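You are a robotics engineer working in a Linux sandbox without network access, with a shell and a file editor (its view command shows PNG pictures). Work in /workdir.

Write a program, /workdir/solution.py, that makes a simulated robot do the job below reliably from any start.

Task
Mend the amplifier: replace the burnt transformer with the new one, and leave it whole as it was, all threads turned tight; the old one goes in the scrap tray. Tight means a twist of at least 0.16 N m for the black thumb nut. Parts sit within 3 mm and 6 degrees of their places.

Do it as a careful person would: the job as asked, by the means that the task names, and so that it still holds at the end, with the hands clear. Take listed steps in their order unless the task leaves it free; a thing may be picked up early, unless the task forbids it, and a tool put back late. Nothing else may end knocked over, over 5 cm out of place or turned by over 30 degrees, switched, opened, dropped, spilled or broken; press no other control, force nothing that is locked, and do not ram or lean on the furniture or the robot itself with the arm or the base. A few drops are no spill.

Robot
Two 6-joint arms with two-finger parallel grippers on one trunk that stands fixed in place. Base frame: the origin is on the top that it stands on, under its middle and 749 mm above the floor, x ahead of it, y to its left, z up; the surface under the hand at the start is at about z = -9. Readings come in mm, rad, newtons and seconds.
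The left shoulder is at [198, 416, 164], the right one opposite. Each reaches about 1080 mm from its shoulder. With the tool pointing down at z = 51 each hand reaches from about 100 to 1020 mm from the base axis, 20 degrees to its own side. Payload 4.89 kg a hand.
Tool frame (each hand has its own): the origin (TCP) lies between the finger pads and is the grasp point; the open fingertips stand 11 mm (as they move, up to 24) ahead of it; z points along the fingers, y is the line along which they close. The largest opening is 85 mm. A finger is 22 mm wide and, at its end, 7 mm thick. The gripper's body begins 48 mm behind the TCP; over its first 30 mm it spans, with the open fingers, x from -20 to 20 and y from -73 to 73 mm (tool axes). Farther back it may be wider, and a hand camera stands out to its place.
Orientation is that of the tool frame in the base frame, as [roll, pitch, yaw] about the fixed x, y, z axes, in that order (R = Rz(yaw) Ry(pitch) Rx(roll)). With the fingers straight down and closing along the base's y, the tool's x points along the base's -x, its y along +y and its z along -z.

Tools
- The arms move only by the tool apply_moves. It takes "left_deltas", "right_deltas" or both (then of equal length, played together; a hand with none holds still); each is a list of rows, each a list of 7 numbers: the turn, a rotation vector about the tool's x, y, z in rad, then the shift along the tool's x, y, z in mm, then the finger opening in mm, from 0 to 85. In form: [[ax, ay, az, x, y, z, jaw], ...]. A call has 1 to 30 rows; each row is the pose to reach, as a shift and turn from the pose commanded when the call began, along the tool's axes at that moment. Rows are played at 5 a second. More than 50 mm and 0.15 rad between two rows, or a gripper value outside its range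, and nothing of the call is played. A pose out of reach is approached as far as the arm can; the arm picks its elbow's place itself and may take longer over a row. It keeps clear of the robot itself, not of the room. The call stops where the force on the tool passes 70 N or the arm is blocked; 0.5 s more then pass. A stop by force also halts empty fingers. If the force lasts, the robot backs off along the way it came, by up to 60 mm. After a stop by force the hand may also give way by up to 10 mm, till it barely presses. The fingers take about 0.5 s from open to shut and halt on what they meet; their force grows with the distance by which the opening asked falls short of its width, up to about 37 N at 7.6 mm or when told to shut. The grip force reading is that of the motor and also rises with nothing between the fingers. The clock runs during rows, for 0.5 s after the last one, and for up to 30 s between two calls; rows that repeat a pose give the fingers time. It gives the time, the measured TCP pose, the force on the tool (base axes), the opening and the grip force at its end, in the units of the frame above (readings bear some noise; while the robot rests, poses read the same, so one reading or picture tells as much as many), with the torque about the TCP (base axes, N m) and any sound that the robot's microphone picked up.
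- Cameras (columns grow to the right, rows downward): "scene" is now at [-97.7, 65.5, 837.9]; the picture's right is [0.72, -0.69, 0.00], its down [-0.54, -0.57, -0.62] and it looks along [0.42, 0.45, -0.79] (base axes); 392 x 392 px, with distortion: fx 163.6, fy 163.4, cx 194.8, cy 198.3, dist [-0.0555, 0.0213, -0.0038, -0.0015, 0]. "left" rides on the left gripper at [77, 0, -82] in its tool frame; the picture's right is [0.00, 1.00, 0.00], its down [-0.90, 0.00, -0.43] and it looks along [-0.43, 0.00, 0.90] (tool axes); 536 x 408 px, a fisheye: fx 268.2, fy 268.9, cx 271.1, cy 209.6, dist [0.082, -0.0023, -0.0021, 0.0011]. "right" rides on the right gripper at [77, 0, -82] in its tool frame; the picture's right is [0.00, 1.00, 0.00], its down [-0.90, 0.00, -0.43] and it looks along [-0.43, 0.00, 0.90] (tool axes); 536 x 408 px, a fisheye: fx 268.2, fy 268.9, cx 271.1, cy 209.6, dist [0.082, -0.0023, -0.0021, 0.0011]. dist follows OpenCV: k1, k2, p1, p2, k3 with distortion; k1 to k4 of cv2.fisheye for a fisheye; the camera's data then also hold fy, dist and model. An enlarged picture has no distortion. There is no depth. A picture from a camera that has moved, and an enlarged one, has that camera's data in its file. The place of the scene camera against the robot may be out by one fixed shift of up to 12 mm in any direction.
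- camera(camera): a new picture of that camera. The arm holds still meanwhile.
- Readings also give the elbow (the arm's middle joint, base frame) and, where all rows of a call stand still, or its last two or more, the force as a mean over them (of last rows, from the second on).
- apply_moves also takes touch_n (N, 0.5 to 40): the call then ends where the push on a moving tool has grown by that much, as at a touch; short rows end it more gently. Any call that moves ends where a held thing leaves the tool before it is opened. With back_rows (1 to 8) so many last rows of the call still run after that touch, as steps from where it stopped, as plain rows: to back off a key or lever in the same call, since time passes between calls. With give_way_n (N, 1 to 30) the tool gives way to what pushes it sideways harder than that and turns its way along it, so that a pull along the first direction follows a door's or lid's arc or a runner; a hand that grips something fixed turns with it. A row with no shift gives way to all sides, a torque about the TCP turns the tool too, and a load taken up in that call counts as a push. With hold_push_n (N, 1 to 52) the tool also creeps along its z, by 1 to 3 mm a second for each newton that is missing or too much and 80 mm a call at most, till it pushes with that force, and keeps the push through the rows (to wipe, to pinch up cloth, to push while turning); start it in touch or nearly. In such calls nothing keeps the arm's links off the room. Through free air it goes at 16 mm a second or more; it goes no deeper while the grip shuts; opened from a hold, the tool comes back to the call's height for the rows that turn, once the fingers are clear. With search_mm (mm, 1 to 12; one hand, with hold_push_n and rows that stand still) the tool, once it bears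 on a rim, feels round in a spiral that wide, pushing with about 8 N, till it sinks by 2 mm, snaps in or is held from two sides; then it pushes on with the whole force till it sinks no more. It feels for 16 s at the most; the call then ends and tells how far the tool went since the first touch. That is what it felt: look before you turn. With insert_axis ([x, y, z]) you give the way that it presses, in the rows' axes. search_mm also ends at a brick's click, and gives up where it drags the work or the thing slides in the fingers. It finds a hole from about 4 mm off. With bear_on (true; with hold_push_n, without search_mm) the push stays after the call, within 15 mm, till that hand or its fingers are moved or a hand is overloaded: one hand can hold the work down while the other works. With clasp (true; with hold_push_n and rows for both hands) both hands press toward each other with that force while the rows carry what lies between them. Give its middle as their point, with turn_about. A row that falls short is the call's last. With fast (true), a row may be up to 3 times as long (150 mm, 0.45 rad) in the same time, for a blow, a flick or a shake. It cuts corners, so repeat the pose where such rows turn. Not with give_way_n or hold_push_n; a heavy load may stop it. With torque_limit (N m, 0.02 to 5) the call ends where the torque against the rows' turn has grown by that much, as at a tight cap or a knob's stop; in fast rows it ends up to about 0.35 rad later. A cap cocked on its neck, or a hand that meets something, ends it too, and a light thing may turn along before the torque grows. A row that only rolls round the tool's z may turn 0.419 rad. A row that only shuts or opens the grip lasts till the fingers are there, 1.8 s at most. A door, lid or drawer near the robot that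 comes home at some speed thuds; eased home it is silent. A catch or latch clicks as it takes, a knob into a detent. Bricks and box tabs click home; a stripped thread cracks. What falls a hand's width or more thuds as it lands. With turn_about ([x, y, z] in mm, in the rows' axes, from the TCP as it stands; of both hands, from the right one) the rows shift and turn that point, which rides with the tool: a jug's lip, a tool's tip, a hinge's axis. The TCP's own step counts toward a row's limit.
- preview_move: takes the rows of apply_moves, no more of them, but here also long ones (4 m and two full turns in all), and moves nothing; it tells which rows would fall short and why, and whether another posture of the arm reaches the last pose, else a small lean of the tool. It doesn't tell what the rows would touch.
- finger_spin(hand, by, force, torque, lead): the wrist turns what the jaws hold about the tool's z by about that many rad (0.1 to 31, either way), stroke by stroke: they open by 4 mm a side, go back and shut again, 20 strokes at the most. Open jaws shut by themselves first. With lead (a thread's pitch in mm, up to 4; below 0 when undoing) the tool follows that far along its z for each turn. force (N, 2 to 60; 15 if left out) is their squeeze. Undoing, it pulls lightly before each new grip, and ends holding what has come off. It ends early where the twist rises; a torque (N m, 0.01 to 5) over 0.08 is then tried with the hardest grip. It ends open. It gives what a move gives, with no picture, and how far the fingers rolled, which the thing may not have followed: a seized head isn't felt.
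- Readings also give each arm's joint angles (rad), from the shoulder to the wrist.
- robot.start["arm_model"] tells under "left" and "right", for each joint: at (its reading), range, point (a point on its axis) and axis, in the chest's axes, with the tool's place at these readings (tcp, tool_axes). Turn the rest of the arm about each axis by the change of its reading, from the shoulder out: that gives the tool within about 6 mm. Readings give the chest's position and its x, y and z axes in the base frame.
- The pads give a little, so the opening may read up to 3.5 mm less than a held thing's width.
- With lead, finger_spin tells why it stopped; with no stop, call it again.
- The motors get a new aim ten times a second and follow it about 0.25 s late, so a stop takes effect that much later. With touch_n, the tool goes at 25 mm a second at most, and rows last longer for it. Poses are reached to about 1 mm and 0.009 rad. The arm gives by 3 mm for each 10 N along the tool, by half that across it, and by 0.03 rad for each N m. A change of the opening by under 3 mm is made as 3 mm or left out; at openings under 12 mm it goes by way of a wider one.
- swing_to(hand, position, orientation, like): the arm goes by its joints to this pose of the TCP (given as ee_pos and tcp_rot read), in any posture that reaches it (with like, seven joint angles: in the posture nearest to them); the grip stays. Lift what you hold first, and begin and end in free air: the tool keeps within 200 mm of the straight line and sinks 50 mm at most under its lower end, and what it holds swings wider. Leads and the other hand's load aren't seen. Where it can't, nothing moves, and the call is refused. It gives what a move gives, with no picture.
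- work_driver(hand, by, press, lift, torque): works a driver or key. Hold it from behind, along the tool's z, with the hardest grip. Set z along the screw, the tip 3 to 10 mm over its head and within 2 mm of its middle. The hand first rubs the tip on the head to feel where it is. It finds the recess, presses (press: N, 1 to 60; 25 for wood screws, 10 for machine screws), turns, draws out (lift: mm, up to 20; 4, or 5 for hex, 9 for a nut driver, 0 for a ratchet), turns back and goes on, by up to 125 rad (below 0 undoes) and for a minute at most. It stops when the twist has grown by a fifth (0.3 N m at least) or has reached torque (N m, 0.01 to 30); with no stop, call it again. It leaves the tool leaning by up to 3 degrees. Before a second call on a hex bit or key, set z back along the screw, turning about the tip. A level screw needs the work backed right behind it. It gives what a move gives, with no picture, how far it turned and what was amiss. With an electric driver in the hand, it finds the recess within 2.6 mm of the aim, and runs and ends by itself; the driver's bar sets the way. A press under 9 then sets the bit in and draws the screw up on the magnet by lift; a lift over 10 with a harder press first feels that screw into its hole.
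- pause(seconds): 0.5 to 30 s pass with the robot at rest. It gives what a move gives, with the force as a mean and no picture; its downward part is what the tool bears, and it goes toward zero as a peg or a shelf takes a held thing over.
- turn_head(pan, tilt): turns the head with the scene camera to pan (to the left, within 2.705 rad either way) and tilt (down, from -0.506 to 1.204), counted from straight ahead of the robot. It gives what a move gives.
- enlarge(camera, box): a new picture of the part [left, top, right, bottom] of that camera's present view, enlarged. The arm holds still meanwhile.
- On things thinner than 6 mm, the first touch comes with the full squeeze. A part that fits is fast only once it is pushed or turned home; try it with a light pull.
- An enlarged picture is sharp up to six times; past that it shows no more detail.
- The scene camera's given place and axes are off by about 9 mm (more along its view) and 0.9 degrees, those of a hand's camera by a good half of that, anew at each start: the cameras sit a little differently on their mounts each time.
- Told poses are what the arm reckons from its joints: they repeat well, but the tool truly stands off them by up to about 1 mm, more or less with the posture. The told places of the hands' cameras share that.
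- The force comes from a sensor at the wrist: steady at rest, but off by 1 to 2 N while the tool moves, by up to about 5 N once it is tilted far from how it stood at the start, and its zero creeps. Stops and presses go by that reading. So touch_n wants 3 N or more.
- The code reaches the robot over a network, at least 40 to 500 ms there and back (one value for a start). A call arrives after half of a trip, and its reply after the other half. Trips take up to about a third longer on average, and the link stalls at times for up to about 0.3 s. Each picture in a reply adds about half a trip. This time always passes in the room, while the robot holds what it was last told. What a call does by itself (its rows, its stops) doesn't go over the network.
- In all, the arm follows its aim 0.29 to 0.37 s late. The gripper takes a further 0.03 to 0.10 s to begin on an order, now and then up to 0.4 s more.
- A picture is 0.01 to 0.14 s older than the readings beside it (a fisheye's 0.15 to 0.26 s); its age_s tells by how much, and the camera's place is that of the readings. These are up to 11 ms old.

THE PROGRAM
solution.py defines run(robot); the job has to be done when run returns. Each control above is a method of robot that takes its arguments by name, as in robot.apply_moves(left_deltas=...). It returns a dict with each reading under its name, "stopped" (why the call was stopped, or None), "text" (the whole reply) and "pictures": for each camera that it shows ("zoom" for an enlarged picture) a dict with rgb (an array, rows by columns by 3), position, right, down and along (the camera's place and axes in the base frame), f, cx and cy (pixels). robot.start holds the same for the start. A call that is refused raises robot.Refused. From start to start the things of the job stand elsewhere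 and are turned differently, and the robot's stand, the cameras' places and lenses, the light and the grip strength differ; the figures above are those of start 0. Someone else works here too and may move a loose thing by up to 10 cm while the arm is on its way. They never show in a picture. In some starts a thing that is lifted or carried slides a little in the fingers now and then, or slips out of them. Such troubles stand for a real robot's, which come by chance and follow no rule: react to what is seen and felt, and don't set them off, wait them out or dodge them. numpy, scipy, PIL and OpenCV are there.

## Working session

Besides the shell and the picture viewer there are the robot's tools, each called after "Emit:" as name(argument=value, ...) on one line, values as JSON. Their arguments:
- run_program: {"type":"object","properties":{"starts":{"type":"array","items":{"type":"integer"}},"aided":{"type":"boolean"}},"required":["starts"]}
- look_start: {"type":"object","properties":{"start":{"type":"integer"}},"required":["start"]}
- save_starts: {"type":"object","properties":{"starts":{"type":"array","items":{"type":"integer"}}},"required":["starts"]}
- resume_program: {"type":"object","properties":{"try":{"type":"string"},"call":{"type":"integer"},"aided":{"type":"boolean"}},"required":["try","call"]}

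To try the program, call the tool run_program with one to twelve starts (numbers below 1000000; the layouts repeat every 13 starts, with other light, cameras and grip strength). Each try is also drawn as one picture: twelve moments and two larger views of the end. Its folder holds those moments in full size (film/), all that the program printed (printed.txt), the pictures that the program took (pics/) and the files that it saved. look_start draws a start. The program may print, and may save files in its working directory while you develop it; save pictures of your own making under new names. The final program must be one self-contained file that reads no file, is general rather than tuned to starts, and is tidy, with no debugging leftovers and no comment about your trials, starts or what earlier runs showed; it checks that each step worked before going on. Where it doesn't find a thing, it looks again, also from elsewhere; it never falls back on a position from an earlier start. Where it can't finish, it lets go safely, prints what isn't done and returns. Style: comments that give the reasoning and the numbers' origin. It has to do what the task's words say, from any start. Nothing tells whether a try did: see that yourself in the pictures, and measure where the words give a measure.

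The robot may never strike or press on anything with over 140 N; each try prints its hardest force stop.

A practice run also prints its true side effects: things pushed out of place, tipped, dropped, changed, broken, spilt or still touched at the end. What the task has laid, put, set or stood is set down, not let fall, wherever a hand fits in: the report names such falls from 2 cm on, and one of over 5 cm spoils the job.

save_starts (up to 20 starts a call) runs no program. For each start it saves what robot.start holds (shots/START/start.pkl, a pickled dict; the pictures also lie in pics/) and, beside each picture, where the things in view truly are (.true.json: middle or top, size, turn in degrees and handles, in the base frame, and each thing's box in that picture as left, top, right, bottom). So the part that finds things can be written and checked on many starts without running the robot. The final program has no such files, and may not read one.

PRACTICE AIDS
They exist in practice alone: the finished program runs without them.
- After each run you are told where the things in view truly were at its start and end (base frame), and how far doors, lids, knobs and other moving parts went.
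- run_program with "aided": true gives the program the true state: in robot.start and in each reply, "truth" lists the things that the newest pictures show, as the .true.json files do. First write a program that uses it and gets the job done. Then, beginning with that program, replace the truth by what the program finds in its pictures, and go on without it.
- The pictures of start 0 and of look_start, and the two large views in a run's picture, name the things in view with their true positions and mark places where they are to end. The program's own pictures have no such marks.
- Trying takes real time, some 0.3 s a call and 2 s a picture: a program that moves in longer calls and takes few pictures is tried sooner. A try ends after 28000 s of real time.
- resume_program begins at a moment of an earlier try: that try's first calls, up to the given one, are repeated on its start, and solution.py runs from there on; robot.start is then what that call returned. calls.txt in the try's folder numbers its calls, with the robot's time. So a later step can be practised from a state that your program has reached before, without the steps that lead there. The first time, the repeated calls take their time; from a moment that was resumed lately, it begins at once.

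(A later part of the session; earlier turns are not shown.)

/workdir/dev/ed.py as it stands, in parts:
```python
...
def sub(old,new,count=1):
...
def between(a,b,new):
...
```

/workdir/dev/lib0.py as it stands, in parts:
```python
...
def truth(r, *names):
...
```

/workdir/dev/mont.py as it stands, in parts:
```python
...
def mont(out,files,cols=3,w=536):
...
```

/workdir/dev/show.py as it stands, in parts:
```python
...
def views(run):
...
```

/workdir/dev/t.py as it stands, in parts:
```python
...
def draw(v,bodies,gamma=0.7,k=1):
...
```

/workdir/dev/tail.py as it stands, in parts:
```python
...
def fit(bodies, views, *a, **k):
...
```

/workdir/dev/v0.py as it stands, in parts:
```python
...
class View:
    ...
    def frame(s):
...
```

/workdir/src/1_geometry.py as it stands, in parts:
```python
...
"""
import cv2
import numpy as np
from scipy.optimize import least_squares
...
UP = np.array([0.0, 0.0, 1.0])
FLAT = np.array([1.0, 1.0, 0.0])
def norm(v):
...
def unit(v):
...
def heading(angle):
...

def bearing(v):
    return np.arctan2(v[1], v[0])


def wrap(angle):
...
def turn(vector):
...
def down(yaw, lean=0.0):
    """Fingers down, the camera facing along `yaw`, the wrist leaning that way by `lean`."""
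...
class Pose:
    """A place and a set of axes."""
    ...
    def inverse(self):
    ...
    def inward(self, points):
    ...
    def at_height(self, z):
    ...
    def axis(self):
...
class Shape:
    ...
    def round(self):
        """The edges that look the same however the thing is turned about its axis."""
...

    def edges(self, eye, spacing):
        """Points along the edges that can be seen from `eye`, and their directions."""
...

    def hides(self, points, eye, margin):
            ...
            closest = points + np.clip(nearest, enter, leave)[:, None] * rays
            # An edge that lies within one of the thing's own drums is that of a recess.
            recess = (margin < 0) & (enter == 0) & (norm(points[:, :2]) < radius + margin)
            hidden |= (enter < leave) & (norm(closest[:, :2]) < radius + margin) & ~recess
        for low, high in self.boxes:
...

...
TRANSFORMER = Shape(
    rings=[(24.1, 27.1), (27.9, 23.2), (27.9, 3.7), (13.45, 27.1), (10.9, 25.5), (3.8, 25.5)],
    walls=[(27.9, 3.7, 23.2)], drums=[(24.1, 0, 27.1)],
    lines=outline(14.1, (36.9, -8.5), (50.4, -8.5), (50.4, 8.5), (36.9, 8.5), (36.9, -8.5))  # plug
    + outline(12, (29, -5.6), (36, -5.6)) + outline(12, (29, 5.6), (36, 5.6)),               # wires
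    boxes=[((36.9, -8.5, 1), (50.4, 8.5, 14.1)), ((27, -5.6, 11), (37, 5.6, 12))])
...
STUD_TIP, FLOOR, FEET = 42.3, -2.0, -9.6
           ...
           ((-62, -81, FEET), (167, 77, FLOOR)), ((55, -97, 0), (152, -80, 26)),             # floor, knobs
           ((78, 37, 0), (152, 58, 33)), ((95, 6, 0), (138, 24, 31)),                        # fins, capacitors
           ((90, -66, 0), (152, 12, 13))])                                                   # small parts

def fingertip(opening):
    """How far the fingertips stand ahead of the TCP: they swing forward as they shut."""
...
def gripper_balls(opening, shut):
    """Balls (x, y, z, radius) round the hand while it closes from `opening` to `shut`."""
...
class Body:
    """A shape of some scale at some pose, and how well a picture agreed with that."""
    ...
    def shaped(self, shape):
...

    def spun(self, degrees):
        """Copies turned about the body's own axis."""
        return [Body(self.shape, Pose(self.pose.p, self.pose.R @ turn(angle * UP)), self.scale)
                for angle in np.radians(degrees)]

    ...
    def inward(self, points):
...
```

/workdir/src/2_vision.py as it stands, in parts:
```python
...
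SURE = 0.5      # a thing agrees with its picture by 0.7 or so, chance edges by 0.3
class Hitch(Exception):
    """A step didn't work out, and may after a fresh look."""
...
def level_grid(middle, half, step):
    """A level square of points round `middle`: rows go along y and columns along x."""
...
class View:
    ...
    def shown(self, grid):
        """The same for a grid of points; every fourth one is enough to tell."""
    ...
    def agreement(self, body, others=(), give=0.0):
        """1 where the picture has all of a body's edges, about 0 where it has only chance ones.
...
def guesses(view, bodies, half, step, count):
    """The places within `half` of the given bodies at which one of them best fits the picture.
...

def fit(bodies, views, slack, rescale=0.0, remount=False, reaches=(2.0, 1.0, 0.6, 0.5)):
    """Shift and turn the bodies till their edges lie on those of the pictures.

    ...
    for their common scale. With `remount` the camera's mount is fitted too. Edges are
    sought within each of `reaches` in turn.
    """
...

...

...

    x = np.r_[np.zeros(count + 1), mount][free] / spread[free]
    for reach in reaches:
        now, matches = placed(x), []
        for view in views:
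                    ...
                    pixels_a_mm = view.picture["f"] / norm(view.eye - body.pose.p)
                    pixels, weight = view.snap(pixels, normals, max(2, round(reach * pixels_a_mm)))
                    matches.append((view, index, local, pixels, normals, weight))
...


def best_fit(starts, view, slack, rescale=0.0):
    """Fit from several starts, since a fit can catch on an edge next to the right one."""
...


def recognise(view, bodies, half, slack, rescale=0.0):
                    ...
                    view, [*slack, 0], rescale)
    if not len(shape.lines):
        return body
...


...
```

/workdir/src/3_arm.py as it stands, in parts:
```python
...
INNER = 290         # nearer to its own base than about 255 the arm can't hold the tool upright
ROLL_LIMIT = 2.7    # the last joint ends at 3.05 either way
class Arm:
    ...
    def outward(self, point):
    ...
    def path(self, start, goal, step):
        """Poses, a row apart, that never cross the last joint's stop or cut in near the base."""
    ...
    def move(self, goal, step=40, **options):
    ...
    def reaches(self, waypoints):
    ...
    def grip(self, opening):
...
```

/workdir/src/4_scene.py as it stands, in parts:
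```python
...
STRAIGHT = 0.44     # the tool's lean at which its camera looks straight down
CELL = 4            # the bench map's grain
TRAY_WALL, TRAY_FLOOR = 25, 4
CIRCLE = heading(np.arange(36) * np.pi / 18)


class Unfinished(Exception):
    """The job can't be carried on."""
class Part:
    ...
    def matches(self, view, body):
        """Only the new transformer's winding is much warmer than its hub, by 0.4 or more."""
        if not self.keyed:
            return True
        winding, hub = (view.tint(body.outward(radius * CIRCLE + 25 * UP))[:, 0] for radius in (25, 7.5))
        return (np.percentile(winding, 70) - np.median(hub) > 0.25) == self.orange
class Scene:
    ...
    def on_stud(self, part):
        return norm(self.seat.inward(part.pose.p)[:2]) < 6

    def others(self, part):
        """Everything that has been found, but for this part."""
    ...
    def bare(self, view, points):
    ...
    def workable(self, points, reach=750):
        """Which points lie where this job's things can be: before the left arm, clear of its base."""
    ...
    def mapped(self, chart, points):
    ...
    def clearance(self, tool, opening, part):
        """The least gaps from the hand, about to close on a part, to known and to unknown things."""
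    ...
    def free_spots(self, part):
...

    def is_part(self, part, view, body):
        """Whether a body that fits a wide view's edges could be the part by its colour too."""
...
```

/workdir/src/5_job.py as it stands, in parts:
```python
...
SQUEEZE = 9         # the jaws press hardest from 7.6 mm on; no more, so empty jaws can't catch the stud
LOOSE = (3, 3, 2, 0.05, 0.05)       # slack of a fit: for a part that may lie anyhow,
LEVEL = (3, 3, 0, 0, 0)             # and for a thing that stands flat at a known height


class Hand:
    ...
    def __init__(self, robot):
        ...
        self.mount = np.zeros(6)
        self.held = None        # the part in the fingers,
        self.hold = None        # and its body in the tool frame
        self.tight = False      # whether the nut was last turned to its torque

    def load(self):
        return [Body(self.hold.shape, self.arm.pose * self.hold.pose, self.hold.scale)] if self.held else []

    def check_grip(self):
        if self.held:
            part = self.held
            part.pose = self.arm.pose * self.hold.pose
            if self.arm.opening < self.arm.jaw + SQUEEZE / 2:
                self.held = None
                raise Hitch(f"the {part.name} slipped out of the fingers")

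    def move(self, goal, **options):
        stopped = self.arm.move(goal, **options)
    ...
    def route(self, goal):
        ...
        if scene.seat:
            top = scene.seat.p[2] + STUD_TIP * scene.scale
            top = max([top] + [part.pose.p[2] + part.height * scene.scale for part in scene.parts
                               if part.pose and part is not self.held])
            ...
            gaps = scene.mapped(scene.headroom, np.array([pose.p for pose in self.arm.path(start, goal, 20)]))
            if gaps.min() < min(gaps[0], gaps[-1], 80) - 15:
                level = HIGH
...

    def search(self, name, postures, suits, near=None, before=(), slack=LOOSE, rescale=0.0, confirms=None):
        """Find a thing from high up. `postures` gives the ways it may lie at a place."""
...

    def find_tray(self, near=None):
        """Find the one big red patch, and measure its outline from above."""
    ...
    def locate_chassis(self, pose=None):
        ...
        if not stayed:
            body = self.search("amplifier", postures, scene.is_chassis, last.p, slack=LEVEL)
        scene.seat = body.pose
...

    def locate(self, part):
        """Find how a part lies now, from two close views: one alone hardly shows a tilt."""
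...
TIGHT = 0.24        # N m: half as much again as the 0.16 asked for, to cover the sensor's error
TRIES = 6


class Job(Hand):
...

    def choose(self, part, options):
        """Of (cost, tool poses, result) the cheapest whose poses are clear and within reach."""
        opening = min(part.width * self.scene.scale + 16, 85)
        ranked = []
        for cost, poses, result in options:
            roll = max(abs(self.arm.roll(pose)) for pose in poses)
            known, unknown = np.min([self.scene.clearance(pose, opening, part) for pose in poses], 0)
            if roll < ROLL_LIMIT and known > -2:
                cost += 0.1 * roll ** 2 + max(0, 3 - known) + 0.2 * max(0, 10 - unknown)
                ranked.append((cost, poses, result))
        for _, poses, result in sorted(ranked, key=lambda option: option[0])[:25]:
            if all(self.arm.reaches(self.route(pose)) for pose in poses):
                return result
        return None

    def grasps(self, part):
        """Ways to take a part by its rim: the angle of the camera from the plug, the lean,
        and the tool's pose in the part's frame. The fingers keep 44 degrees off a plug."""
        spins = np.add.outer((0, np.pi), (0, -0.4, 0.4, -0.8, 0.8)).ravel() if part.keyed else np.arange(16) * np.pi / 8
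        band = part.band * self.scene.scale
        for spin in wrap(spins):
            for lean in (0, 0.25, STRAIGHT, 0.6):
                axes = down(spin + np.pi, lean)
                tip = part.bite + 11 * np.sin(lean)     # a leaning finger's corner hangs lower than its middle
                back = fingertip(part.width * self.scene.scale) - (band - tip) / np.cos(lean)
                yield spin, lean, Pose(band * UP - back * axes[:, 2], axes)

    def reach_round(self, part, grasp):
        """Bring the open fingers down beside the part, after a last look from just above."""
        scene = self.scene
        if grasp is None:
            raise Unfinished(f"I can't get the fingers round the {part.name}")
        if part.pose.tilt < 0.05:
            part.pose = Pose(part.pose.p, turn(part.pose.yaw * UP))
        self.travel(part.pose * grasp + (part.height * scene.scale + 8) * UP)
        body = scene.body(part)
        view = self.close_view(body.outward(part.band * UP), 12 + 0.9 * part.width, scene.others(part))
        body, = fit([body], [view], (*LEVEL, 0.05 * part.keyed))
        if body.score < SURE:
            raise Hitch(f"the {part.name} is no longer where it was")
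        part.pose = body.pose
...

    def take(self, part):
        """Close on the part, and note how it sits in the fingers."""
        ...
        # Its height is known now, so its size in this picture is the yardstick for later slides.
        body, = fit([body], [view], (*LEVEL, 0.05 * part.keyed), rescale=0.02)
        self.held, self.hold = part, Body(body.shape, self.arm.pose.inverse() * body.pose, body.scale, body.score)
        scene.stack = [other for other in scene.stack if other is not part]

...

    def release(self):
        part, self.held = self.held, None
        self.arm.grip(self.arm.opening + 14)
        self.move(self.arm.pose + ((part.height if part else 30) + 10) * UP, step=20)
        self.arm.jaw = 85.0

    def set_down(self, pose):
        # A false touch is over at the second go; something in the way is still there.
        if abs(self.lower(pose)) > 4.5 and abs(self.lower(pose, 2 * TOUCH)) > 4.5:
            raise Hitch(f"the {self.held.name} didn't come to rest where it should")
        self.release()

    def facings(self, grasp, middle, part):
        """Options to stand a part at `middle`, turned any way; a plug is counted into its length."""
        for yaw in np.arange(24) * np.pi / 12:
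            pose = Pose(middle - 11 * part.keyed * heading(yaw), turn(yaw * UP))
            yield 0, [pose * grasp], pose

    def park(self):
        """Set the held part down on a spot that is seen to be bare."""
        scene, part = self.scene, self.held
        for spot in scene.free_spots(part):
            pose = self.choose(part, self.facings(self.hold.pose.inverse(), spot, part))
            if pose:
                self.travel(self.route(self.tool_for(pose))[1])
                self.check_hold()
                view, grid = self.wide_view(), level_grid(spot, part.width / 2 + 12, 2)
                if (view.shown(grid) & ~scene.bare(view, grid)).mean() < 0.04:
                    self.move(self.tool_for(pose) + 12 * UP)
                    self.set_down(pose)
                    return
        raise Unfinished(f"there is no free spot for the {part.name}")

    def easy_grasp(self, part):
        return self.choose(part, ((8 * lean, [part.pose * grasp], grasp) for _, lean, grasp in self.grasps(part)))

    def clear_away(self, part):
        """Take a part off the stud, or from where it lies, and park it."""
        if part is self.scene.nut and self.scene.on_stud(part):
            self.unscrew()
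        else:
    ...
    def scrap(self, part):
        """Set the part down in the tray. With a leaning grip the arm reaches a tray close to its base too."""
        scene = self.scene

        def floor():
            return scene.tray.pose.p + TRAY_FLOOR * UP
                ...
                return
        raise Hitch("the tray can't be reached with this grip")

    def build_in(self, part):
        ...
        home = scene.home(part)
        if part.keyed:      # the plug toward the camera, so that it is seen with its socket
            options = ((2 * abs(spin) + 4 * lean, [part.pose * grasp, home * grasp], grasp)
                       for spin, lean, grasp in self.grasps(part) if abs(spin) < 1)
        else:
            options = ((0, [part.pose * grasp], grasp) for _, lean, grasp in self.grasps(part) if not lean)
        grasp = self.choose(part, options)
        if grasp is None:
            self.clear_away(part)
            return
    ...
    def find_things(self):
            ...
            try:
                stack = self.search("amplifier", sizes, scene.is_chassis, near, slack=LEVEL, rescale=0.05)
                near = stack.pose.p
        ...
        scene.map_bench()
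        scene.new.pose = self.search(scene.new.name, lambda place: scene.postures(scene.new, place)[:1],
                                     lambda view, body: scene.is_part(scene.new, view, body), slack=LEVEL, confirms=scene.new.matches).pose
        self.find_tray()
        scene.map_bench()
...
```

```bash
cd /workdir && F='recognise\|choose\|matches\|> slide\|let_go'; ./lg 019_start103 150 | awk '/> build_in new/{f=1} f' | grep -v "$F" | head -14; echo; ./lg 019_start102 165 | awk '/> scrap/{f=1} /build_in/{f=0} f' | grep -v "$F" | head -22; echo; ./lg 019_start106 165 | awk '/> build_in clamp/{f=1} /build_in thumb/{f=0} f' | grep -v "$F" | head -16; echo;  ./lg 019_start110 195 | awk '/> start_nut/{f=1} f' | grep -v "$F" | head -14
```

```text
 374.1 > build_in new
 382.3 fit (V37) ([294.5 477.1 -9.6 y-47.2 t0.0] s0.985 q0.93)
 392.7 < take [-6.0 0.2 25.1 y-25.3 t155.0] s0.987 q0.90 w/s 55.64
 394.1 ~ R8 the held thing left the tool (278.60 756.50 78.00) (-0.60 -0.20 -0.40) 45.60
 396.6 !! Hitch the new transformer slipped out of the fingers
 403.0 > search new transformer .
 412.5 < search [277.6 680.7 1.6 y-41.7 t5.4] s0.985 q0.89
 422.9 fit (V42 V43) ([278.3 681.6 0.1 y-41.9 t4.9] s0.985 q0.88)
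 422.9 < locate [278.3 681.6 0.1 y-41.9 t4.9] TRUE [287.0, 675.0, 14.0] y-42.0 t5 z[-3.0, 32.0]
 422.9 > build_in new
 422.9 > clear_away new
 422.9 !! Unfinished I can't get the fingers round the new transformer
 422.9 > withdraw
 427.2 END cpu 36 views 44

 382.9 > scrap burnt
 389.3 fit (V30) ([206.0 634.2 6.5 y-36.3 t0.0] s0.964 q0.89)
 398.8 < take [-4.5 0.0 25.0 y1.1 t154.5] s0.966 q0.86 w/s 56.15
 413.0 < check_hold [-13.1 0.1 20.5 y1.9 t149.0] s0.966 q0.20 world [141.6 234.7 52.4 y149.4 t5.5]
 413.0 < recheck_tray True
 413.0 ~ R10 TOUCH (136.10 237.30 53.80) (0.60 2.10 -1.50) 52.70
 417.0 < lower 28.18
 417.0 ~ R3 TOUCH (136.30 237.60 53.80) (-0.10 1.70 -0.90) 52.70
 418.1 < lower 28.18
 418.1 !! Hitch the burnt transformer didn't come to rest where it should
 418.1 > park
 422.9 < check_hold [-13.1 0.1 20.5 y1.9 t149.0] s0.966 q0.20 world [198.2 117.0 52.4 y134.7 t0.1]
 425.5 ~ R2 TOUCH (199.60 113.80 39.10) (0.20 2.00 -2.00) 52.70
 426.6 < lower 17.48
 426.6 ~ R3 TOUCH (198.60 114.60 39.30) (1.00 1.40 -1.70) 52.70
 427.8 < lower 17.68
 427.8 !! Hitch the burnt transformer didn't come to rest where it should
 427.8 > park
 432.0 < check_hold [-20.1 1.3 14.4 y0.6 t144.2] s0.966 q0.21 world [213.6 103.4 53.6 y135.9 t5.8]
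 432.0 ~ R2 the held thing left the tool (199.80 113.90 32.50) (0.60 2.80 2.10) 44.90
 434.8 !! Hitch the burnt transformer slipped out of the fingers
 442.0 > search burnt transformer .

 661.5 > build_in clamp
 668.5 fit (V54) ([397.2 651.2 -2.0 y0.0 t0.0] s1.002 q0.89)
 680.4 < take [-0.1 -0.1 22.0 y-134.6 t179.9] s1.003 q0.81 w/s 42.30
 686.2 < locate_chassis True [276.6 548.0 6.9 y-71.5 t0.0]
 689.3 < check_hold [-0.1 -0.1 22.0 y-134.6 t179.9] s1.003 q0.81 world [310.0 514.1 58.6 y17.0 t0.2]
 699.5 ~ R6 TOUCH (276.60 548.00 56.80) (-0.40 -0.20 1.30) 42.40
 701.7 < lower 0.76
 703.2 < check_hold [-0.1 -0.1 22.0 y-134.6 t179.9] s1.003 q0.81 world [276.6 548.1 34.8 y17.3 t0.3]
 717.5 fit (V59 V60) ([276.3 548.4 35.1 y17.4 t6.5] s1.002 q0.87)
 717.5 < refit_seat [276.6 547.9 6.9 y-71.5 t0.0]
 717.5 < locate [276.3 548.4 35.1 y17.4 t6.5] TRUE [276.0, 548.0, 39.0] y-58.0 t0 z[34.0, 43.0]
 717.5 > build_in clamp
 723.9 fit (V61) ([276.0 548.1 35.1 y17.4 t6.5] s1.002 q0.57)
 735.8 < take [-0.8 0.1 24.1 y-134.7 t179.7] s1.025 q0.47 w/s 42.30
 742.7 < locate_chassis True [275.8 548.9 6.9 y-71.3 t0.0]
 745.8 < check_hold [-0.8 0.1 24.1 y-134.7 t179.7] s1.025 q0.47 world [309.4 514.1 59.5 y17.4 t0.2]

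 594.8 > start_nut
 594.8 ~ R6 TOUCH (342.60 614.70 68.40) (-0.70 -1.70 0.50) 25.60
 596.8 < lower -0.66
 596.8 ~ finger_spin fingers rolled: 18.326 | strokes: 7 (342.10 614.20 65.50) (0.80 -0.30 0.00) 38.40
 673.0 fit (V61 V62) ([342.8 614.4 39.7 y-0.0 t0.2] s1.021 q0.72)
 673.0 < refit_seat [342.1 615.1 0.9 y-144.2 t0.0]
 673.0 < locate [342.8 614.4 39.7 y-0.0 t0.2] TRUE [342.0, 614.0, 47.0] y-24.0 t0 z[40.0, 54.0]
 673.0 > tighten
 678.3 fit (V63) ([342.5 614.2 39.7 y-0.0 t0.0] s1.021 q0.71)
 686.1 ~ finger_spin fingers rolled: 14.416 | strokes: 7 | stopped: the twist at the wrist rose to the torque asked for (342.40 614.20 63.90) (0.00 -0.70 -0.40) 38.40
 749.2 < tighten True
 758.4 fit (V64 V65) ([343.3 614.6 37.7 y-0.1 t5.3] s1.021 q0.64)
 758.4 < refit_seat [342.2 614.9 0.9 y-144.3 t0.0]
 758.4 < locate [343.3 614.6 37.7 y-0.1 t5.3] TRUE [342.0, 614.0, 44.0] y-174.0 t0 z[38.0, 51.0]
```

```bash
cd /workdir && ./py - <<'E'
from show import *
a=views('019_start103'); b=views('019_start102')
ims=[draw(a[42],a[42].fits),draw(a[43],[])]+[draw(b[i],[]) for i in (31,32,34,36)]
mont('/tmp/a.png',ims,3,480)
E
```

```text
(no output)
```

View /tmp/a.png

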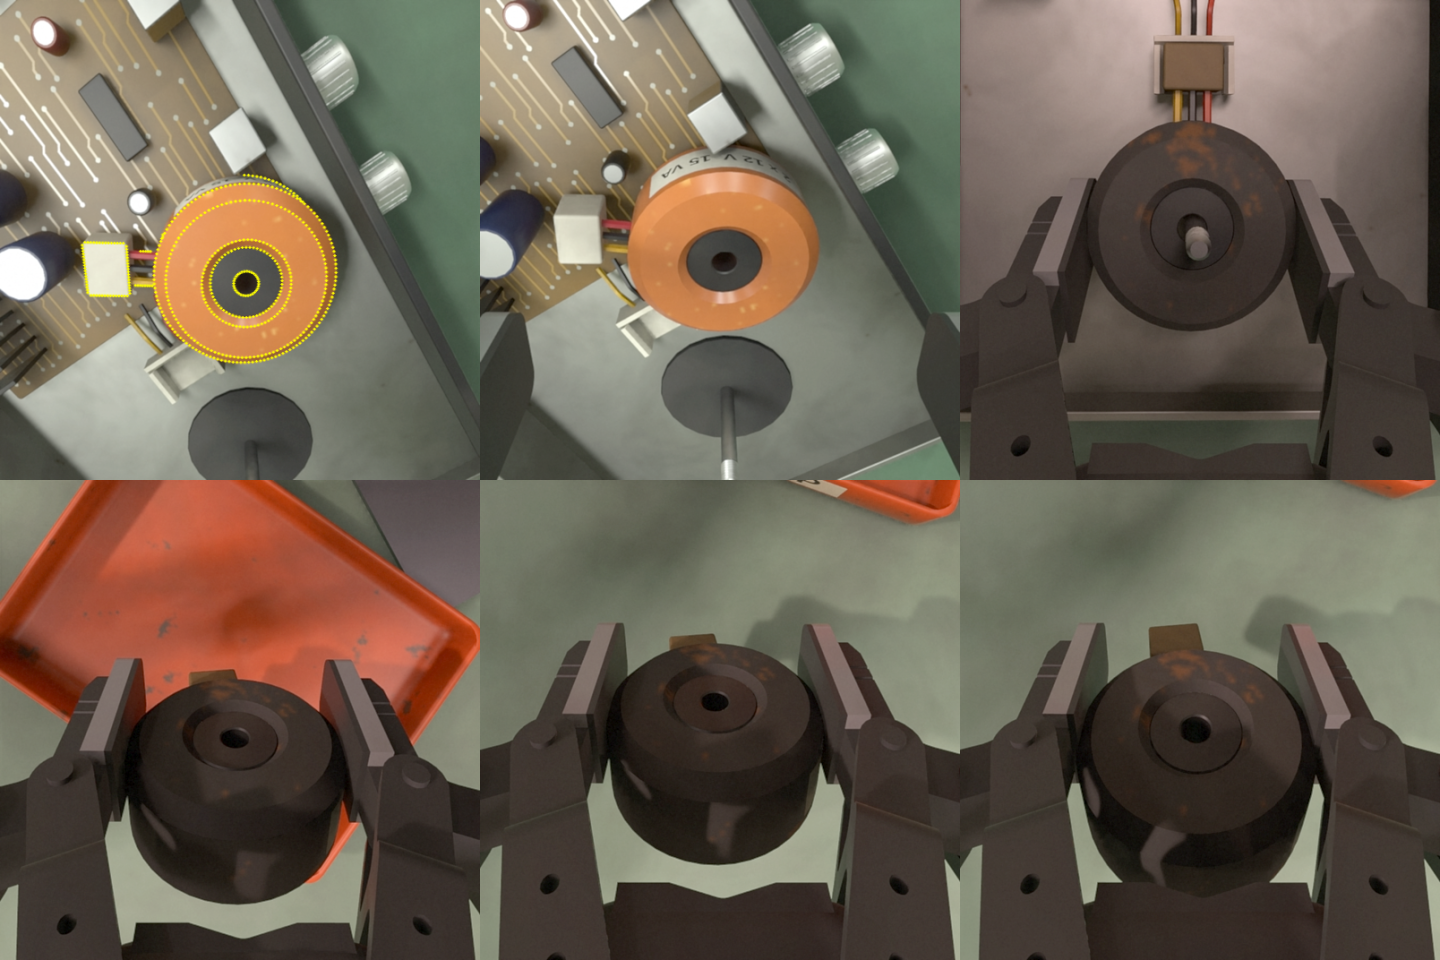

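```bash
cd /workdir && cp -r src /tmp/src_019 && ./py - <<'E'
from ed import *
# geometry
sub('''CIRCLE = heading(np.arange(36) * np.pi / 18)
''','')
sub('''def bearing(v):''','''CIRCLE = heading(np.arange(36) * np.pi / 18)


def bearing(v):''')
sub('''            # An edge that lies within one of the thing's own drums is that of a recess.
            recess = (margin < 0) & (enter == 0) & (norm(points[:, :2]) < radius + margin)
''','''            # An edge that lies within one of the thing's own drums is that of a recess in its nearer face.
            recess = (margin < 0) & (enter == 0) & (norm(points[:, :2]) < radius + margin)
            recess &= (2 * points[:, 2] > foot + top) == (rays[:, 2] > 0)
''')
sub('''    def edges(self, eye, spacing):''','''    def corners(self):
        """Points that span the shape."""
        rims = [radius * CIRCLE + z * UP for radius, *ends in [*self.walls, *self.drums] for z in ends]
        return np.concatenate(rims + [list(product(*box.T)) for box in self.boxes])

    def edges(self, eye, spacing):''')
sub('''import cv2
''','''from itertools import product

import cv2
''')
sub('''    def spun(self, degrees):''','''    def posed(self, pose):
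        return Body(self.shape, pose, self.scale, self.score)

    def resting(self, spot):
        """A copy, turned as it is, with its middle over the spot and its lowest point at that height."""
        low, high = self.bounds()
        return self.posed(self.pose + (spot - (low + high) / 2 * FLAT - low * UP))

    def bounds(self):
        points = self.outward(self.shape.corners())
        return points.min(0), points.max(0)

    def spun(self, degrees):''')
sub('''        return [Body(self.shape, Pose(self.pose.p, self.pose.R @ turn(angle * UP)), self.scale)
                for angle in np.radians(degrees)]''','''        return [self.posed(Pose(self.pose.p, self.pose.R @ turn(angle * UP))) for angle in np.radians(degrees)]''')
sub('''    rings=[(24.1, 27.1), (27.9, 23.2), (27.9, 3.7), (13.45, 27.1), (10.9, 25.5), (3.8, 25.5)],''',
'''    rings=[(27.9, 23.2), (24.1, 27.1), (13.45, 27.1), (10.9, 25.5), (3.8, 25.5),
           (27.9, 3.7), (24.1, 0), (13.45, 0), (10.9, 1.6), (3.8, 1.6)],''')
# vision
between('def best_fit(','    if not len(shape.lines):','''def best_fit(starts, view, slack, rescale=0.0, reach=2.0):
    """Fit from several starts, since a fit can catch on an edge next to the right one."""
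    fits = [fit([start], [view], slack, rescale, reach=reach)[0] for start in starts]
    return max(fits, key=lambda body: body.score)


def recognise(view, bodies, half, slack, rescale=0.0, step=0.7):
    """The best fit of a thing within `half` of the given postures, turned any way about its axis.

    The edges of the nearest posture have to be right to about `step`.
    """
    shape = bodies[0].shape
    starts = guesses(view, bodies, half, step, 1)[:3 + len(bodies) // 20]
    body = best_fit([start.shaped(shape.round()) for start in starts], view, [*slack, 0], rescale, 1 + 1.5 * step)
''')
sub('''remount=False, reaches=(2.0, 1.0, 0.6, 0.5)):''','''remount=False, reach=2.0):''')
sub('''    sought within each of `reaches` in turn.''','''    sought within `reach` at first, then ever closer.''')
sub('''    for reach in reaches:
''','''    for within in np.geomspace(reach, 0.5, round(2 + reach)):
''')
sub('round(reach * pixels_a_mm)','round(within * pixels_a_mm)')
# scene
sub('''        if not self.keyed:
            return True
        winding''','''        if not self.keyed or body.pose.tilt > 0.5:      # only the one that fell can have toppled
            return True
        winding''')
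sub('''    def is_part(self''','''    def toppled(self, part, place, apart):
        """Postures with the part's axis every way, about `apart` from each other."""
        bodies = []
        for tilt in np.linspace(np.pi, 0, round(np.pi / apart), False):
            for yaw in np.linspace(0, 2 * np.pi, int(2 * np.pi * np.sin(tilt) / apart) + 1, False):
                body = Body(part.shape, Pose(place, turn(tilt * heading(yaw))), self.scale)
                pose = body.shaped(part.shape.round()).resting(place * FLAT + (self.bench + 4) * UP).pose
                bodies.append(body.posed(pose))
        return bodies

    def identify(self, part, view, place, half):
        """Fit a part near a place in a view from high up: upright, or else toppled."""
        for step, postures in ((0.7, self.postures(part, place)), (part.width / 24, self.toppled(part, place, 0.25))):
            body = recognise(view, postures, half, LOOSE, step=step)
            if body.score > SURE and part.matches(view, body):
                return body
        return None

    def is_part(self''')
sub('''TRAY_WALL, TRAY_FLOOR = 25, 4
''','''TRAY_WALL, TRAY_FLOOR = 25, 4
LOOSE = (3, 3, 3, 0.1, 0.1)     # slack of a fit: for a part that may lie anyhow,
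LEVEL = (3, 3, 0, 0, 0)         # and for a thing that stands flat at a known height
''')
sub('''LOOSE = (3, 3, 2, 0.05, 0.05)       # slack of a fit: for a part that may lie anyhow,
LEVEL = (3, 3, 0, 0, 0)             # and for a thing that stands flat at a known height
''','')
E
cat dev/ed.py; ./py - <<'E'
from show import *
V=views('019_start102')
h=V[31].tool.inverse()*V[31].fits[0].pose; ims=[]
for i in (32,34,36):
    view=V[i]; body=Body(TRANSFORMER,view.tool*h,V[31].fits[0].scale); t=time.time()
    pivot,hinge=body.outward(13.5*UP),view.tool.R[:,1]
    postures=[body.posed(Pose(pivot+drop*UP,turn(swing*hinge))*(body.pose+-pivot)) for drop in np.arange(-15,4,3) for swing in np.arange(-8,9)*0.15]
    best=best_fit([body,*guesses(view,postures,14,1.4,1)[:5]],view,(*LOOSE,0.1),reach=3)
    print(best.score,np.degrees(best.pose.tilt),best.outward(13.5*UP)-pivot,best.bounds()[0][2]-body.bounds()[0][2],time.time()-t,V[i].truth['burnt transformer']['tilt'])
E
```

```text
import glob
def sub(old,new,count=1):
    hits=[f for f in sorted(glob.glob('/workdir/src/*.py'))+['/workdir/dev/tail.py'] if old in open(f).read()]
    assert len(hits)==1,(hits,old[:70])
    s=open(hits[0]).read(); assert count==0 or s.count(old)==count,(s.count(old),old[:70]); open(hits[0],'w').write(s.replace(old,new))
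def between(a,b,new):
    hits=[f for f in sorted(glob.glob('/workdir/src/*.py')) if a in open(f).read()]
    assert len(hits)==1,(hits,a)
    s=open(hits[0]).read(); assert s.count(a)==1,a; i=s.index(a); j=s.index(b,i+1) if b else len(s); open(hits[0],'w').write(s[:i]+new+s[j:])
0.30181036048228177 30.598905309614043 [ 2.73 -1.22  4.59] -5.300974107085771 0.7802796363830566 68
0.7655941761050625 62.61906137115043 [ 12.92 -12.64   7.67] -25.895612638513384 0.7922098636627197 63
0.2446890757169632 8.223076609902893 [ 9.31 -8.4   6.71] 5.578529446589286 0.7744405269622803 53
```

```bash
cd /workdir && ./py - <<'E'
from show import *
V=views('019_start102')
h=V[31].tool.inverse()*V[31].fits[0].pose; ims=[]
for i in (32,34,36):
    view=V[i]; body=Body(TRANSFORMER,view.tool*h,V[31].fits[0].scale); t=time.time()
    pivot,hinge=body.outward(13.5*UP),view.tool.R[:,1]
    postures=[body.posed(Pose(pivot+drop*UP,turn(swing*hinge))*(body.pose+-pivot)) for drop in np.arange(-15,13,3) for swing in np.arange(-11,12)*0.15]
    best=best_fit([body,*guesses(view,postures,22,1.4,1)[:5]],view,(*LOOSE,0.1),reach=3)
    print(best.score,np.degrees(best.pose.tilt),best.outward(13.5*UP)-pivot,view.tool.inward(best.outward(13.5*UP)),view.tool.inward(pivot),best.bounds()[0][2]-body.bounds()[0][2],time.time()-t,V[i].truth['burnt transformer']['tilt'])
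E
grep -n -B12 -A3 '413.0' runs/019_start102/calls.txt | head -30
```

```text
0.753980242698984 68.26959081713417 [15.29 -8.55  9.24] [-10.72   0.03  -2.69] [ 1.11  0.1  13.19] -27.672598754739873 1.1972095966339111 68
0.7681355318447136 62.609388196974 [ 12.91 -12.63   7.68] [-10.38  -0.13  -2.72] [ 1.11  0.1  13.19] -26.108940976314052 1.1656923294067383 63
0.7154784176689694 52.77074888916402 [ 14.76 -14.48  16.5 ] [ -8.24  -0.2  -11.55] [ 1.11  0.1  13.19] -14.66544133185721 1.132272720336914 53
171-171 394.2 s apply_moves
172-172 395.1 s apply_moves
173-173 396.1 s apply_moves
174-174 397.6 s apply_moves
175-175 398.8 s pause
176-176 398.9 s enlarge
177-177 401.7 s apply_moves
178-178 401.9 s preview_move
179-179 402.9 s apply_moves
180-180 407.6 s apply_moves
181-181 410.9 s apply_moves
182-182 411.8 s apply_moves
183:183 413.0 s pause
184-184 413.1 s enlarge
185-185 414.2 s camera
186-186 417.0 s apply_moves
```

```bash
cd /workdir && ls runs/019_start102/film; ./py - <<'E'
from show import *
V=views('019_start102')
for i in (30,31,32,33): print(i,V[i].tool.p,V[i].tool.axis,V[i].tool.R[:,0],{k:(t['centre'],t['yaw'],t['tilt'],t['foot_top_z']) for k,t in V[i].truth.items() if k in('amplifier chassis','new transformer','burnt transformer')})
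mont('/tmp/a.png',[draw(V[i],[]) for i in (1,33)],2,640)
E
```

```text
00_0s.png
01_35s.png
02_53s.png
03_82s.png
04_103s.png
05_200s.png
06_310s.png
07_384s.png
08_453s.png
09_560s.png
10_656s.png
11_861s.png
30 [200.8 637.4  65.9] [ 0.34 -0.25 -0.91] [ 0.73 -0.54  0.42] {'amplifier chassis': ([242.0, 598.0, 22.0], -36.0, 0, [-3.0, 47.0]), 'new transformer': ([301.0, 396.0, 10.0], -11.0, 0, [-3.0, 23.0]), 'burnt transformer': ([214.0, 628.0, 20.0], -36.0, 0, [7.0, 33.0])}
31 [201.1 638.9  31. ] [ 0.34 -0.26 -0.9 ] [ 0.73 -0.53  0.43] {'amplifier chassis': ([242.0, 598.0, 22.0], -36.0, 0, [-3.0, 47.0]), 'new transformer': ([301.0, 396.0, 10.0], -11.0, 0, [-3.0, 23.0]), 'burnt transformer': ([215.0, 629.0, 20.0], -37.0, 0, [7.0, 33.0])}
32 [138.9 236.1  76.6] [-0.38  0.21 -0.9 ] [-0.79  0.44  0.43] {'amplifier chassis': ([242.0, 598.0, 22.0], -36.0, 0, [-3.0, 47.0]), 'new transformer': ([301.0, 396.0, 10.0], -11.0, 0, [-3.0, 23.0]), 'burnt transformer': ([144.0, 232.0, 65.0], 172.0, 68, [22.0, 108.0])}
33 [138.9 236.1  76.6] [-0.38  0.21 -0.9 ] [-0.79  0.44  0.43] {'amplifier chassis': ([242.0, 598.0, 22.0], -36.0, 0, [-3.0, 47.0]), 'new transformer': ([301.0, 396.0, 10.0], -11.0, 0, [-3.0, 23.0]), 'burnt transformer': ([144.0, 232.0, 65.0], 172.0, 68, [22.0, 108.0])}
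```

View /tmp/a.png

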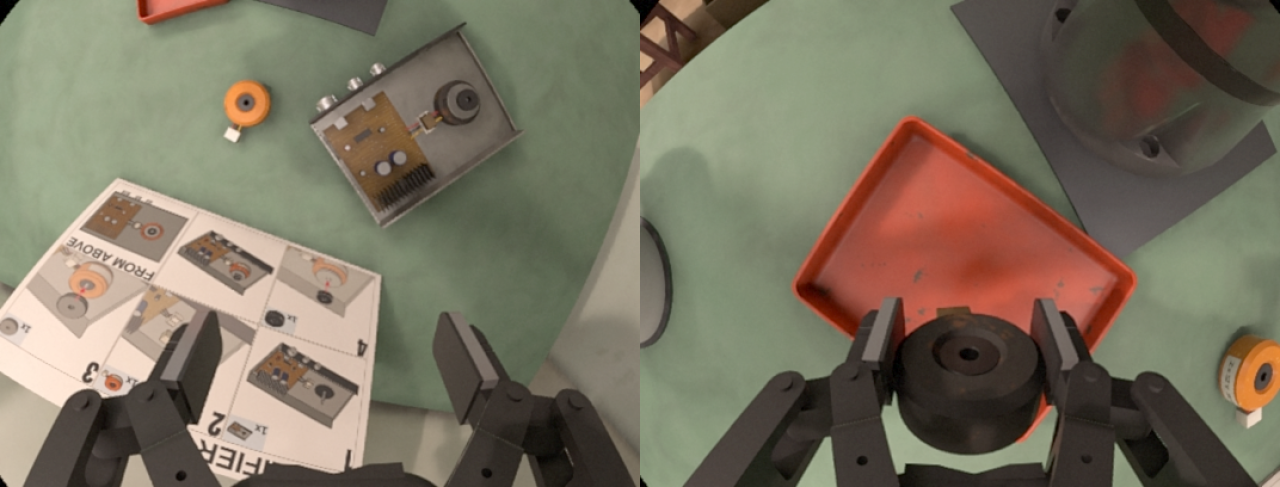

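```bash
cd /workdir && ./py - <<'E'
from ed import *
sub(''',                        # fins, capacitors
           ((90, -66, 0), (152, 12, 13))])                                                   # small parts''','''])                       # fins, capacitors''')
between('    def load(self):','    def check_grip','''    def load(self):
        return [self.hold.posed(self.arm.pose * self.hold.pose)] if self.held else []

    def hang(self, tool):
        """How far hand and load reach below the TCP."""
        balls = gripper_balls(self.arm.jaw, self.arm.jaw)
        lowest = (tool.outward(balls[:, :3])[:, 2] - balls[:, 3]).min()
        if self.held:
            lowest = min(lowest, self.hold.posed(tool * self.hold.pose).bounds()[0][2])
        return tool.p[2] - lowest

''')
between('            top = scene.seat.p[2] + STUD_TIP * scene.scale\n','            if gaps.min()','''            path = [start, *self.arm.path(start, goal, 20)]
            top = max(body.bounds()[1][2] for body in scene.others(self.held))
            level = max(level, top + max(self.hang(pose) for pose in path) + 6)
            gaps = scene.mapped(scene.headroom, np.array([pose.p for pose in path]))
''')
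sub('''                self.held = None
                raise Hitch(f"the {part.name} slipped''','''                self.held, part.pose = None, part.pose.at_height(self.scene.bench)
                raise Hitch(f"the {part.name} slipped''')
between('    def search(self','    def find_tray','''    def leads(self, postures, suits, near):
        """Where to look closely for a thing, and how far round: where it was, then what looks like it."""
        if near is not None:
            yield near, 120
        for views in self.outlooks(near):
            found = []
            for view in views:
                middle, half = (view.eye, 380) if len(views) > 1 else (near, 250)
                found += [guess for guess in guesses(view, postures(middle), half, 1.5, 4)
                          if self.scene.workable(guess.pose.p) and suits(view, guess)]
            for _ in range(3):
                if found:
                    place = max(found, key=lambda guess: guess.score).pose.p
                    found = [guess for guess in found if norm((guess.pose.p - place) * FLAT) > 25]
                    yield place, 25

    def search(self, name, leads, identify, before=()):
        for place, half in leads:
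            self.travel(self.vantage(place))
            view = self.close_view(place + 15 * UP, 75 + 0.6 * half, [*before, *self.load()])
            body = identify(view, place, half)
            if body and body.score > SURE:
                return body
        raise Unfinished(f"I can't find the {name}")

    def find_part(self, part):
        scene = self.scene

        def postures(place):
            return scene.postures(part, place)[:1] + (scene.toppled(part, place, 0.8) if part.pose else [])

        leads = self.leads(postures, partial(scene.is_part, part), part.pose and part.pose.p)
        part.pose = self.search(part.name, leads, partial(scene.identify, part), scene.others(part)).pose

    def find_chassis(self, postures, near, rescale=0.0):
        return self.search("amplifier", self.leads(postures, self.scene.is_chassis, near),
                           lambda view, place, half: recognise(view, postures(place), half, LEVEL, rescale))

''')
sub('from itertools import','from functools import partial\nfrom itertools import')
sub('''self.search("amplifier", postures, scene.is_chassis, last.p, slack=LEVEL)''','''self.find_chassis(postures, last.p)''')
sub('''self.search("amplifier", sizes, scene.is_chassis, near, slack=LEVEL, rescale=0.05)''','''self.find_chassis(sizes, near, rescale=0.05)''')
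between('        scene.new.pose = self.search(','        self.find_tray()','        self.find_part(scene.new)\n')
between('    def locate(self, part):','\n\n# ---','''    def inspect(self, part):
        """Measure how a part lies from two close views, since one hardly shows a tilt. Tells if it was there."""
        scene = self.scene
        middle, views = part.pose.outward(part.height / 2 * UP), []
        top = max(scene.body(part).bounds()[1][2], scene.seat.p[2] + STUD_TIP * scene.on_stud(part))
        first, out = self.overhead(middle * FLAT + top * UP), self.arm.outward(middle)
        for pose in first, Pose(first.p - 40 * unit(out) - 10 * UP, down(bearing(out), 0.25 * (norm(out) < INNER))):
            self.travel(self.raised_clear(pose, part))
            views.append(self.close_view(middle, 30 + 0.7 * part.width, scene.others(part)))
            if pose is first:
                body = recognise(views[0], [scene.body(part), *scene.postures(part, middle)], 12, LOOSE)
                if body.score < SURE or not part.matches(views[0], body):
                    return False
        tilted, = fit([body], views, (*LOOSE, 0.05 * part.keyed))
        flat, = fit([body.posed(Pose(body.pose.p, turn(body.pose.yaw * UP)))], views, (3, 3, 3, 0, 0, 0.05 * part.keyed))
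        # A free tilt always fits a little better, so it has to earn its place.
        body = tilted if tilted.score > flat.score + 0.05 else flat
        if body.score > SURE:
            part.pose = body.pose
            if scene.on_stud(part):
                self.refit_seat(views[0], body)
        return body.score > SURE

    def raised_clear(self, pose, part):
        """The pose, or the nearest one above it where the open hand is clear of everything known."""
        while self.scene.clearance(pose, 85, part)[0] < 5:
            pose = pose + 5 * UP
        return pose

    def locate(self, part):
        """Find how a part lies now."""
        for _ in range(4):
            if part in self.scene.stack:
                if self.locate_chassis():
                    return
            elif self.inspect(part):
                return
            else:
                self.find_part(part)
        raise Unfinished(f"I can't make out how the {part.name} lies")

    def check_hold(self, view=None):
        """Look whether the part has slid or swung in the fingers. Tells if it could be made out."""
        (body,), part = self.load(), self.held
        pivot, hinge = body.outward(part.band * UP), self.arm.pose.R[:, 1]
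        view = view or self.close_view(pivot, 10 + 0.9 * part.width)
        score = view.agreement(body)
        # First a little, then as far as it can go: a transformer may swing till its plug hangs down.
        for step, swings in (0.7, 0.1 * np.arange(-3, 4)), (1.4, 0.15 * np.arange(-11, 12)):
            if score < max(0.85 * self.hold.score, SURE):
                postures = [body.posed(Pose(pivot + drop * UP, turn(swing * hinge)) * (body.pose + -pivot))
                            for drop in 2 * step * np.arange(-6, 5) for swing in swings]
                best = best_fit([body, *guesses(view, postures, 15 * step, step, 1)[:4]], view,
                                (*LOOSE, 0.1 * part.keyed), reach=1 + 1.5 * step)
                if best.score > max(score + 0.05, 0.8 * SURE):
                    self.hold, score = best.posed(self.arm.pose.inverse() * best.pose), best.score
        self.check_grip()
        return score > 0.8 * SURE
''')
between('    def choose(self','    def take(self','''    def choose(self, part, options):
        """Of (cost, tool poses, result) the cheapest whose poses are within reach.

        Tight spots cost more but aren't ruled out, since the hand goes into them by feel.
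        """
        ranked = []
        for cost, poses, result in options:
            roll = max(abs(self.arm.roll(pose)) for pose in poses)
            known, unknown = np.min([self.scene.clearance(pose, self.gape(part), part) for pose in poses], 0)
            if roll < ROLL_LIMIT and known > -6:
                cost += 0.1 * roll ** 2 + max(0, 3 - known) + 3 * max(0, -known) + 0.2 * max(0, 10 - unknown)
                cost += 10 * sum(norm(poses[0].p - pose.p) < 6 and abs(poses[0].R[:, 1] @ pose.R[:, 1]) > 0.9
                                 for pose in self.blocked)
                ranked.append((cost, poses, result))
        for _, poses, result in sorted(ranked, key=lambda option: option[0])[:60]:
            if all(self.arm.reaches(self.route(pose)) for pose in poses):
                return result
        return None

    def gape(self, part):
        """The jaws' opening round a part: 5 mm a side, several times the error of its place."""
        return part.width * self.scene.scale + 10

    def grasps(self, part):
        """Ways to take a part by its rim: a cost, the angle from the plug to the camera, the
        tool's lean from the part's axis, and the tool's pose in the part's frame."""
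        body = self.scene.body(part)
        middle, up = part.band * body.scale * UP, UP @ part.pose.R
        room = part.pose.outward(middle)[2] - body.shaped(part.shape.round()).bounds()[0][2] - part.bite
        level = bearing(up) * (np.sin(part.pose.tilt) > 0.3)     # a tilted part has only one level diameter
        for spin in wrap(level + np.arange(16) * np.pi / 8):
            plumb = np.arctan2(-up @ heading(spin), up[2])
            for slant in (0, 0.25, STRAIGHT, 0.6) + (-0.3, -0.6, 0.9, 1.15) * int(part.pose.tilt > 0.3):
                lean = wrap(slant + plumb * (part.pose.tilt > 0.3))
                axes = down(spin + np.pi, lean)
                # A slanting finger's corner hangs lower than its middle, so a thin part is taken by that corner.
                aside = np.clip(16 * np.sin(slant), -6, 6) * (not part.keyed)
                depth = min((room - (11 - abs(aside)) * abs(np.sin(slant))) / np.cos(slant), 12)
                over_plug = part.keyed and abs(np.sin(spin)) > 0.75
                # A shallow grip on a transformer clears its plug and whatever is low beside it.
                for cost, depth in [(0, depth)] * (not over_plug) + [(4, -2)] * part.keyed:
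                    back = fingertip(part.width * body.scale) - depth
                    yield cost, spin, lean, Pose(middle - axes @ [-aside, 0, back], axes)

    def reach_round(self, part, grasp):
        """Bring the open fingers down beside the part, after a last look from just above."""
        scene, body = self.scene, self.scene.body(part)
        if grasp is None:
            raise Unfinished(f"I can't get the fingers round the {part.name}")
        low, high = body.bounds()
        self.travel(self.raised_clear(part.pose * grasp + (high - low + 8) * UP, part))
        view = self.close_view(body.outward(part.band * UP), 12 + 0.9 * part.width, scene.others(part))
        body, = fit([body], [view], (*(LEVEL if part.pose.tilt < 0.3 else LOOSE), 0.05 * part.keyed))
        if body.score < 0.8 * SURE:
            raise Hitch(f"the {part.name} is no longer where it was")
        part.pose = body.pose
        self.arm.grip(self.gape(part))
        self.move(part.pose * grasp, step=5, touch_n=2 * TOUCH)
        if norm(self.arm.pose.p - (part.pose * grasp).p) > 2.5:
            self.blocked.append(part.pose * grasp)
            raise Hitch(f"the fingers didn't get down beside the {part.name}")
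        self.settle(part.pose * grasp)

''')
sub('''        self.tight = False      # whether''','''        self.blocked = []       # grips at which the fingers met something
        self.tight = False      # whether''')
sub('''        body, = fit([body], [view], (*LEVEL, 0.05 * part.keyed), rescale=0.02)
        self.held, self.hold = part, Body(body.shape, self.arm.pose.inverse() * body.pose, body.scale, body.score)
''','''        body, = fit([body], [view], (*LEVEL, 0.05 * part.keyed), rescale=0.02 * (part.pose.tilt == 0))
        self.held, self.hold = part, body.posed(self.arm.pose.inverse() * body.pose)
''')
between('    def release(self):','    def clear_away','''    def release(self):
        """Open a little, rise clear of the part, and open fully with the next move."""
        if self.held:
            self.arm.grip(self.gape(self.held))
        self.held = None
        self.move(self.arm.pose + 45 * UP, step=20)
        self.arm.jaw = 85.0

    def set_down(self, pose):
        """Lower the held part till it rests, and let go."""
        surface = self.hold.posed(pose).bounds()[0][2]
        # An early touch may be false, or come from a part that has slid, or from something in the way.
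        if abs(self.lower(pose)) > 4.5 and abs(self.lower(pose, 2 * TOUCH)) > 4.5 and self.check_hold():
            if abs(self.load()[0].bounds()[0][2] - surface) > 4.5:
                raise Hitch(f"the {self.held.name} didn't come to rest where it should")
        self.release()

    def stances(self, spot):
        """Options to stand the held part on a spot, turned any way and as upright as the hand can lean for."""
        upright = np.arctan2(self.hold.pose.axis[0], -self.hold.pose.axis[2])
        for lean in np.clip(upright, *LEANS), -0.3, 0, STRAIGHT, 0.8:
            for yaw in np.arange(24) * np.pi / 12:
                pose = self.hold.posed(Pose(spot, down(yaw, lean)) * self.hold.pose).resting(spot).pose
                yield 20 * pose.tilt, [self.tool_for(pose)], pose

    def bring_over(self, spot):
        """Carry the held part over a spot; gives the pose to set it down in, or None."""
        for _ in range(3):
            pose = self.choose(self.held, self.stances(spot))
            if pose is None:
                break
            self.travel(self.route(self.tool_for(pose))[1])
            self.check_hold()
            if (pose.inverse() * self.held.pose).tilt < 0.15:
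                return pose
        return None

    def park(self):
        """Set the held part down on a spot that is seen to be bare."""
        scene, part = self.scene, self.held
        for spot in scene.free_spots(part):
            pose = self.bring_over(spot)
            if pose:
                view, grid = self.wide_view(), level_grid(spot, part.width / 2 + 12, 2)
                if (view.shown(grid) & ~scene.bare(view, grid)).mean() < 0.04:
                    self.set_down(pose)
                    return
        raise Unfinished(f"there is no free spot for the {part.name}")

    def easy_grasp(self, part):
        """The grip that is nearest to the part's axis, which lets a toppled part be stood up most."""
        return self.choose(part, ((cost + 4 * abs(lean) + 20 * abs(lean - np.clip(lean, *LEANS)), [part.pose * grasp], grasp)
                                  for cost, _, lean, grasp in self.grasps(part)))

''')
sub('''TRIES = 6
''','''TRIES = 8
LEANS = (-0.6, 1.15)    # beyond these the camera or the wrist would meet the bench
''')
between('''        def floor():''','''        raise Hitch("the tray can't''','''        options = ((cost + abs(spin) + 4 * abs(lean - STRAIGHT), [part.pose * grasp], grasp)
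                   for cost, spin, lean, grasp in self.grasps(part))
        self.pick(part, self.choose(part, options))
        for _ in range(3):
            pose = self.bring_over(self.scene.tray.pose.p + TRAY_FLOOR * UP)
            if pose and self.recheck_tray():
                self.set_down(pose)
                return
''')
sub('''close to its base too."""
        scene = self.scene

''','''close to its base too."""
''')
between('''        if part.keyed:      # the plug toward''','''        if grasp is None:
            self.clear_away''','''        if part.keyed:      # the plug toward the camera, so that it is seen with its socket
            options = ((2 * abs(spin) + 4 * lean, [part.pose * grasp, home * grasp], grasp)
                       for cost, spin, lean, grasp in self.grasps(part) if abs(spin) < 1 and not cost)
        else:
            options = ((0, [part.pose * grasp], grasp) for _, _, lean, grasp in self.grasps(part) if not lean)
        grasp = self.choose(part, (option for option in options if part.pose.tilt < 0.3
                                   and scene.clearance(option[1][0], self.gape(part), part)[0] > 0))
''')
sub('''                self.check_hold()
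                self.move(self.tool_for(self.place_on_stud()) + (over + 8) * UP)''','''                if not self.check_hold() or self.held.pose.tilt > 0.2:
                    raise Hitch(f"the {self.held.name} has swung in the fingers")
                self.move(self.tool_for(self.place_on_stud()) + (over + 8) * UP)''')
sub('''        return norm(self.seat.inward(part.pose.p)[:2]) < 6''','''        return norm(self.seat.inward(part.pose.p)[:2]) < 6 and part.pose.tilt < 0.5''')
E
./build
```

```text
1637 solution.py
```

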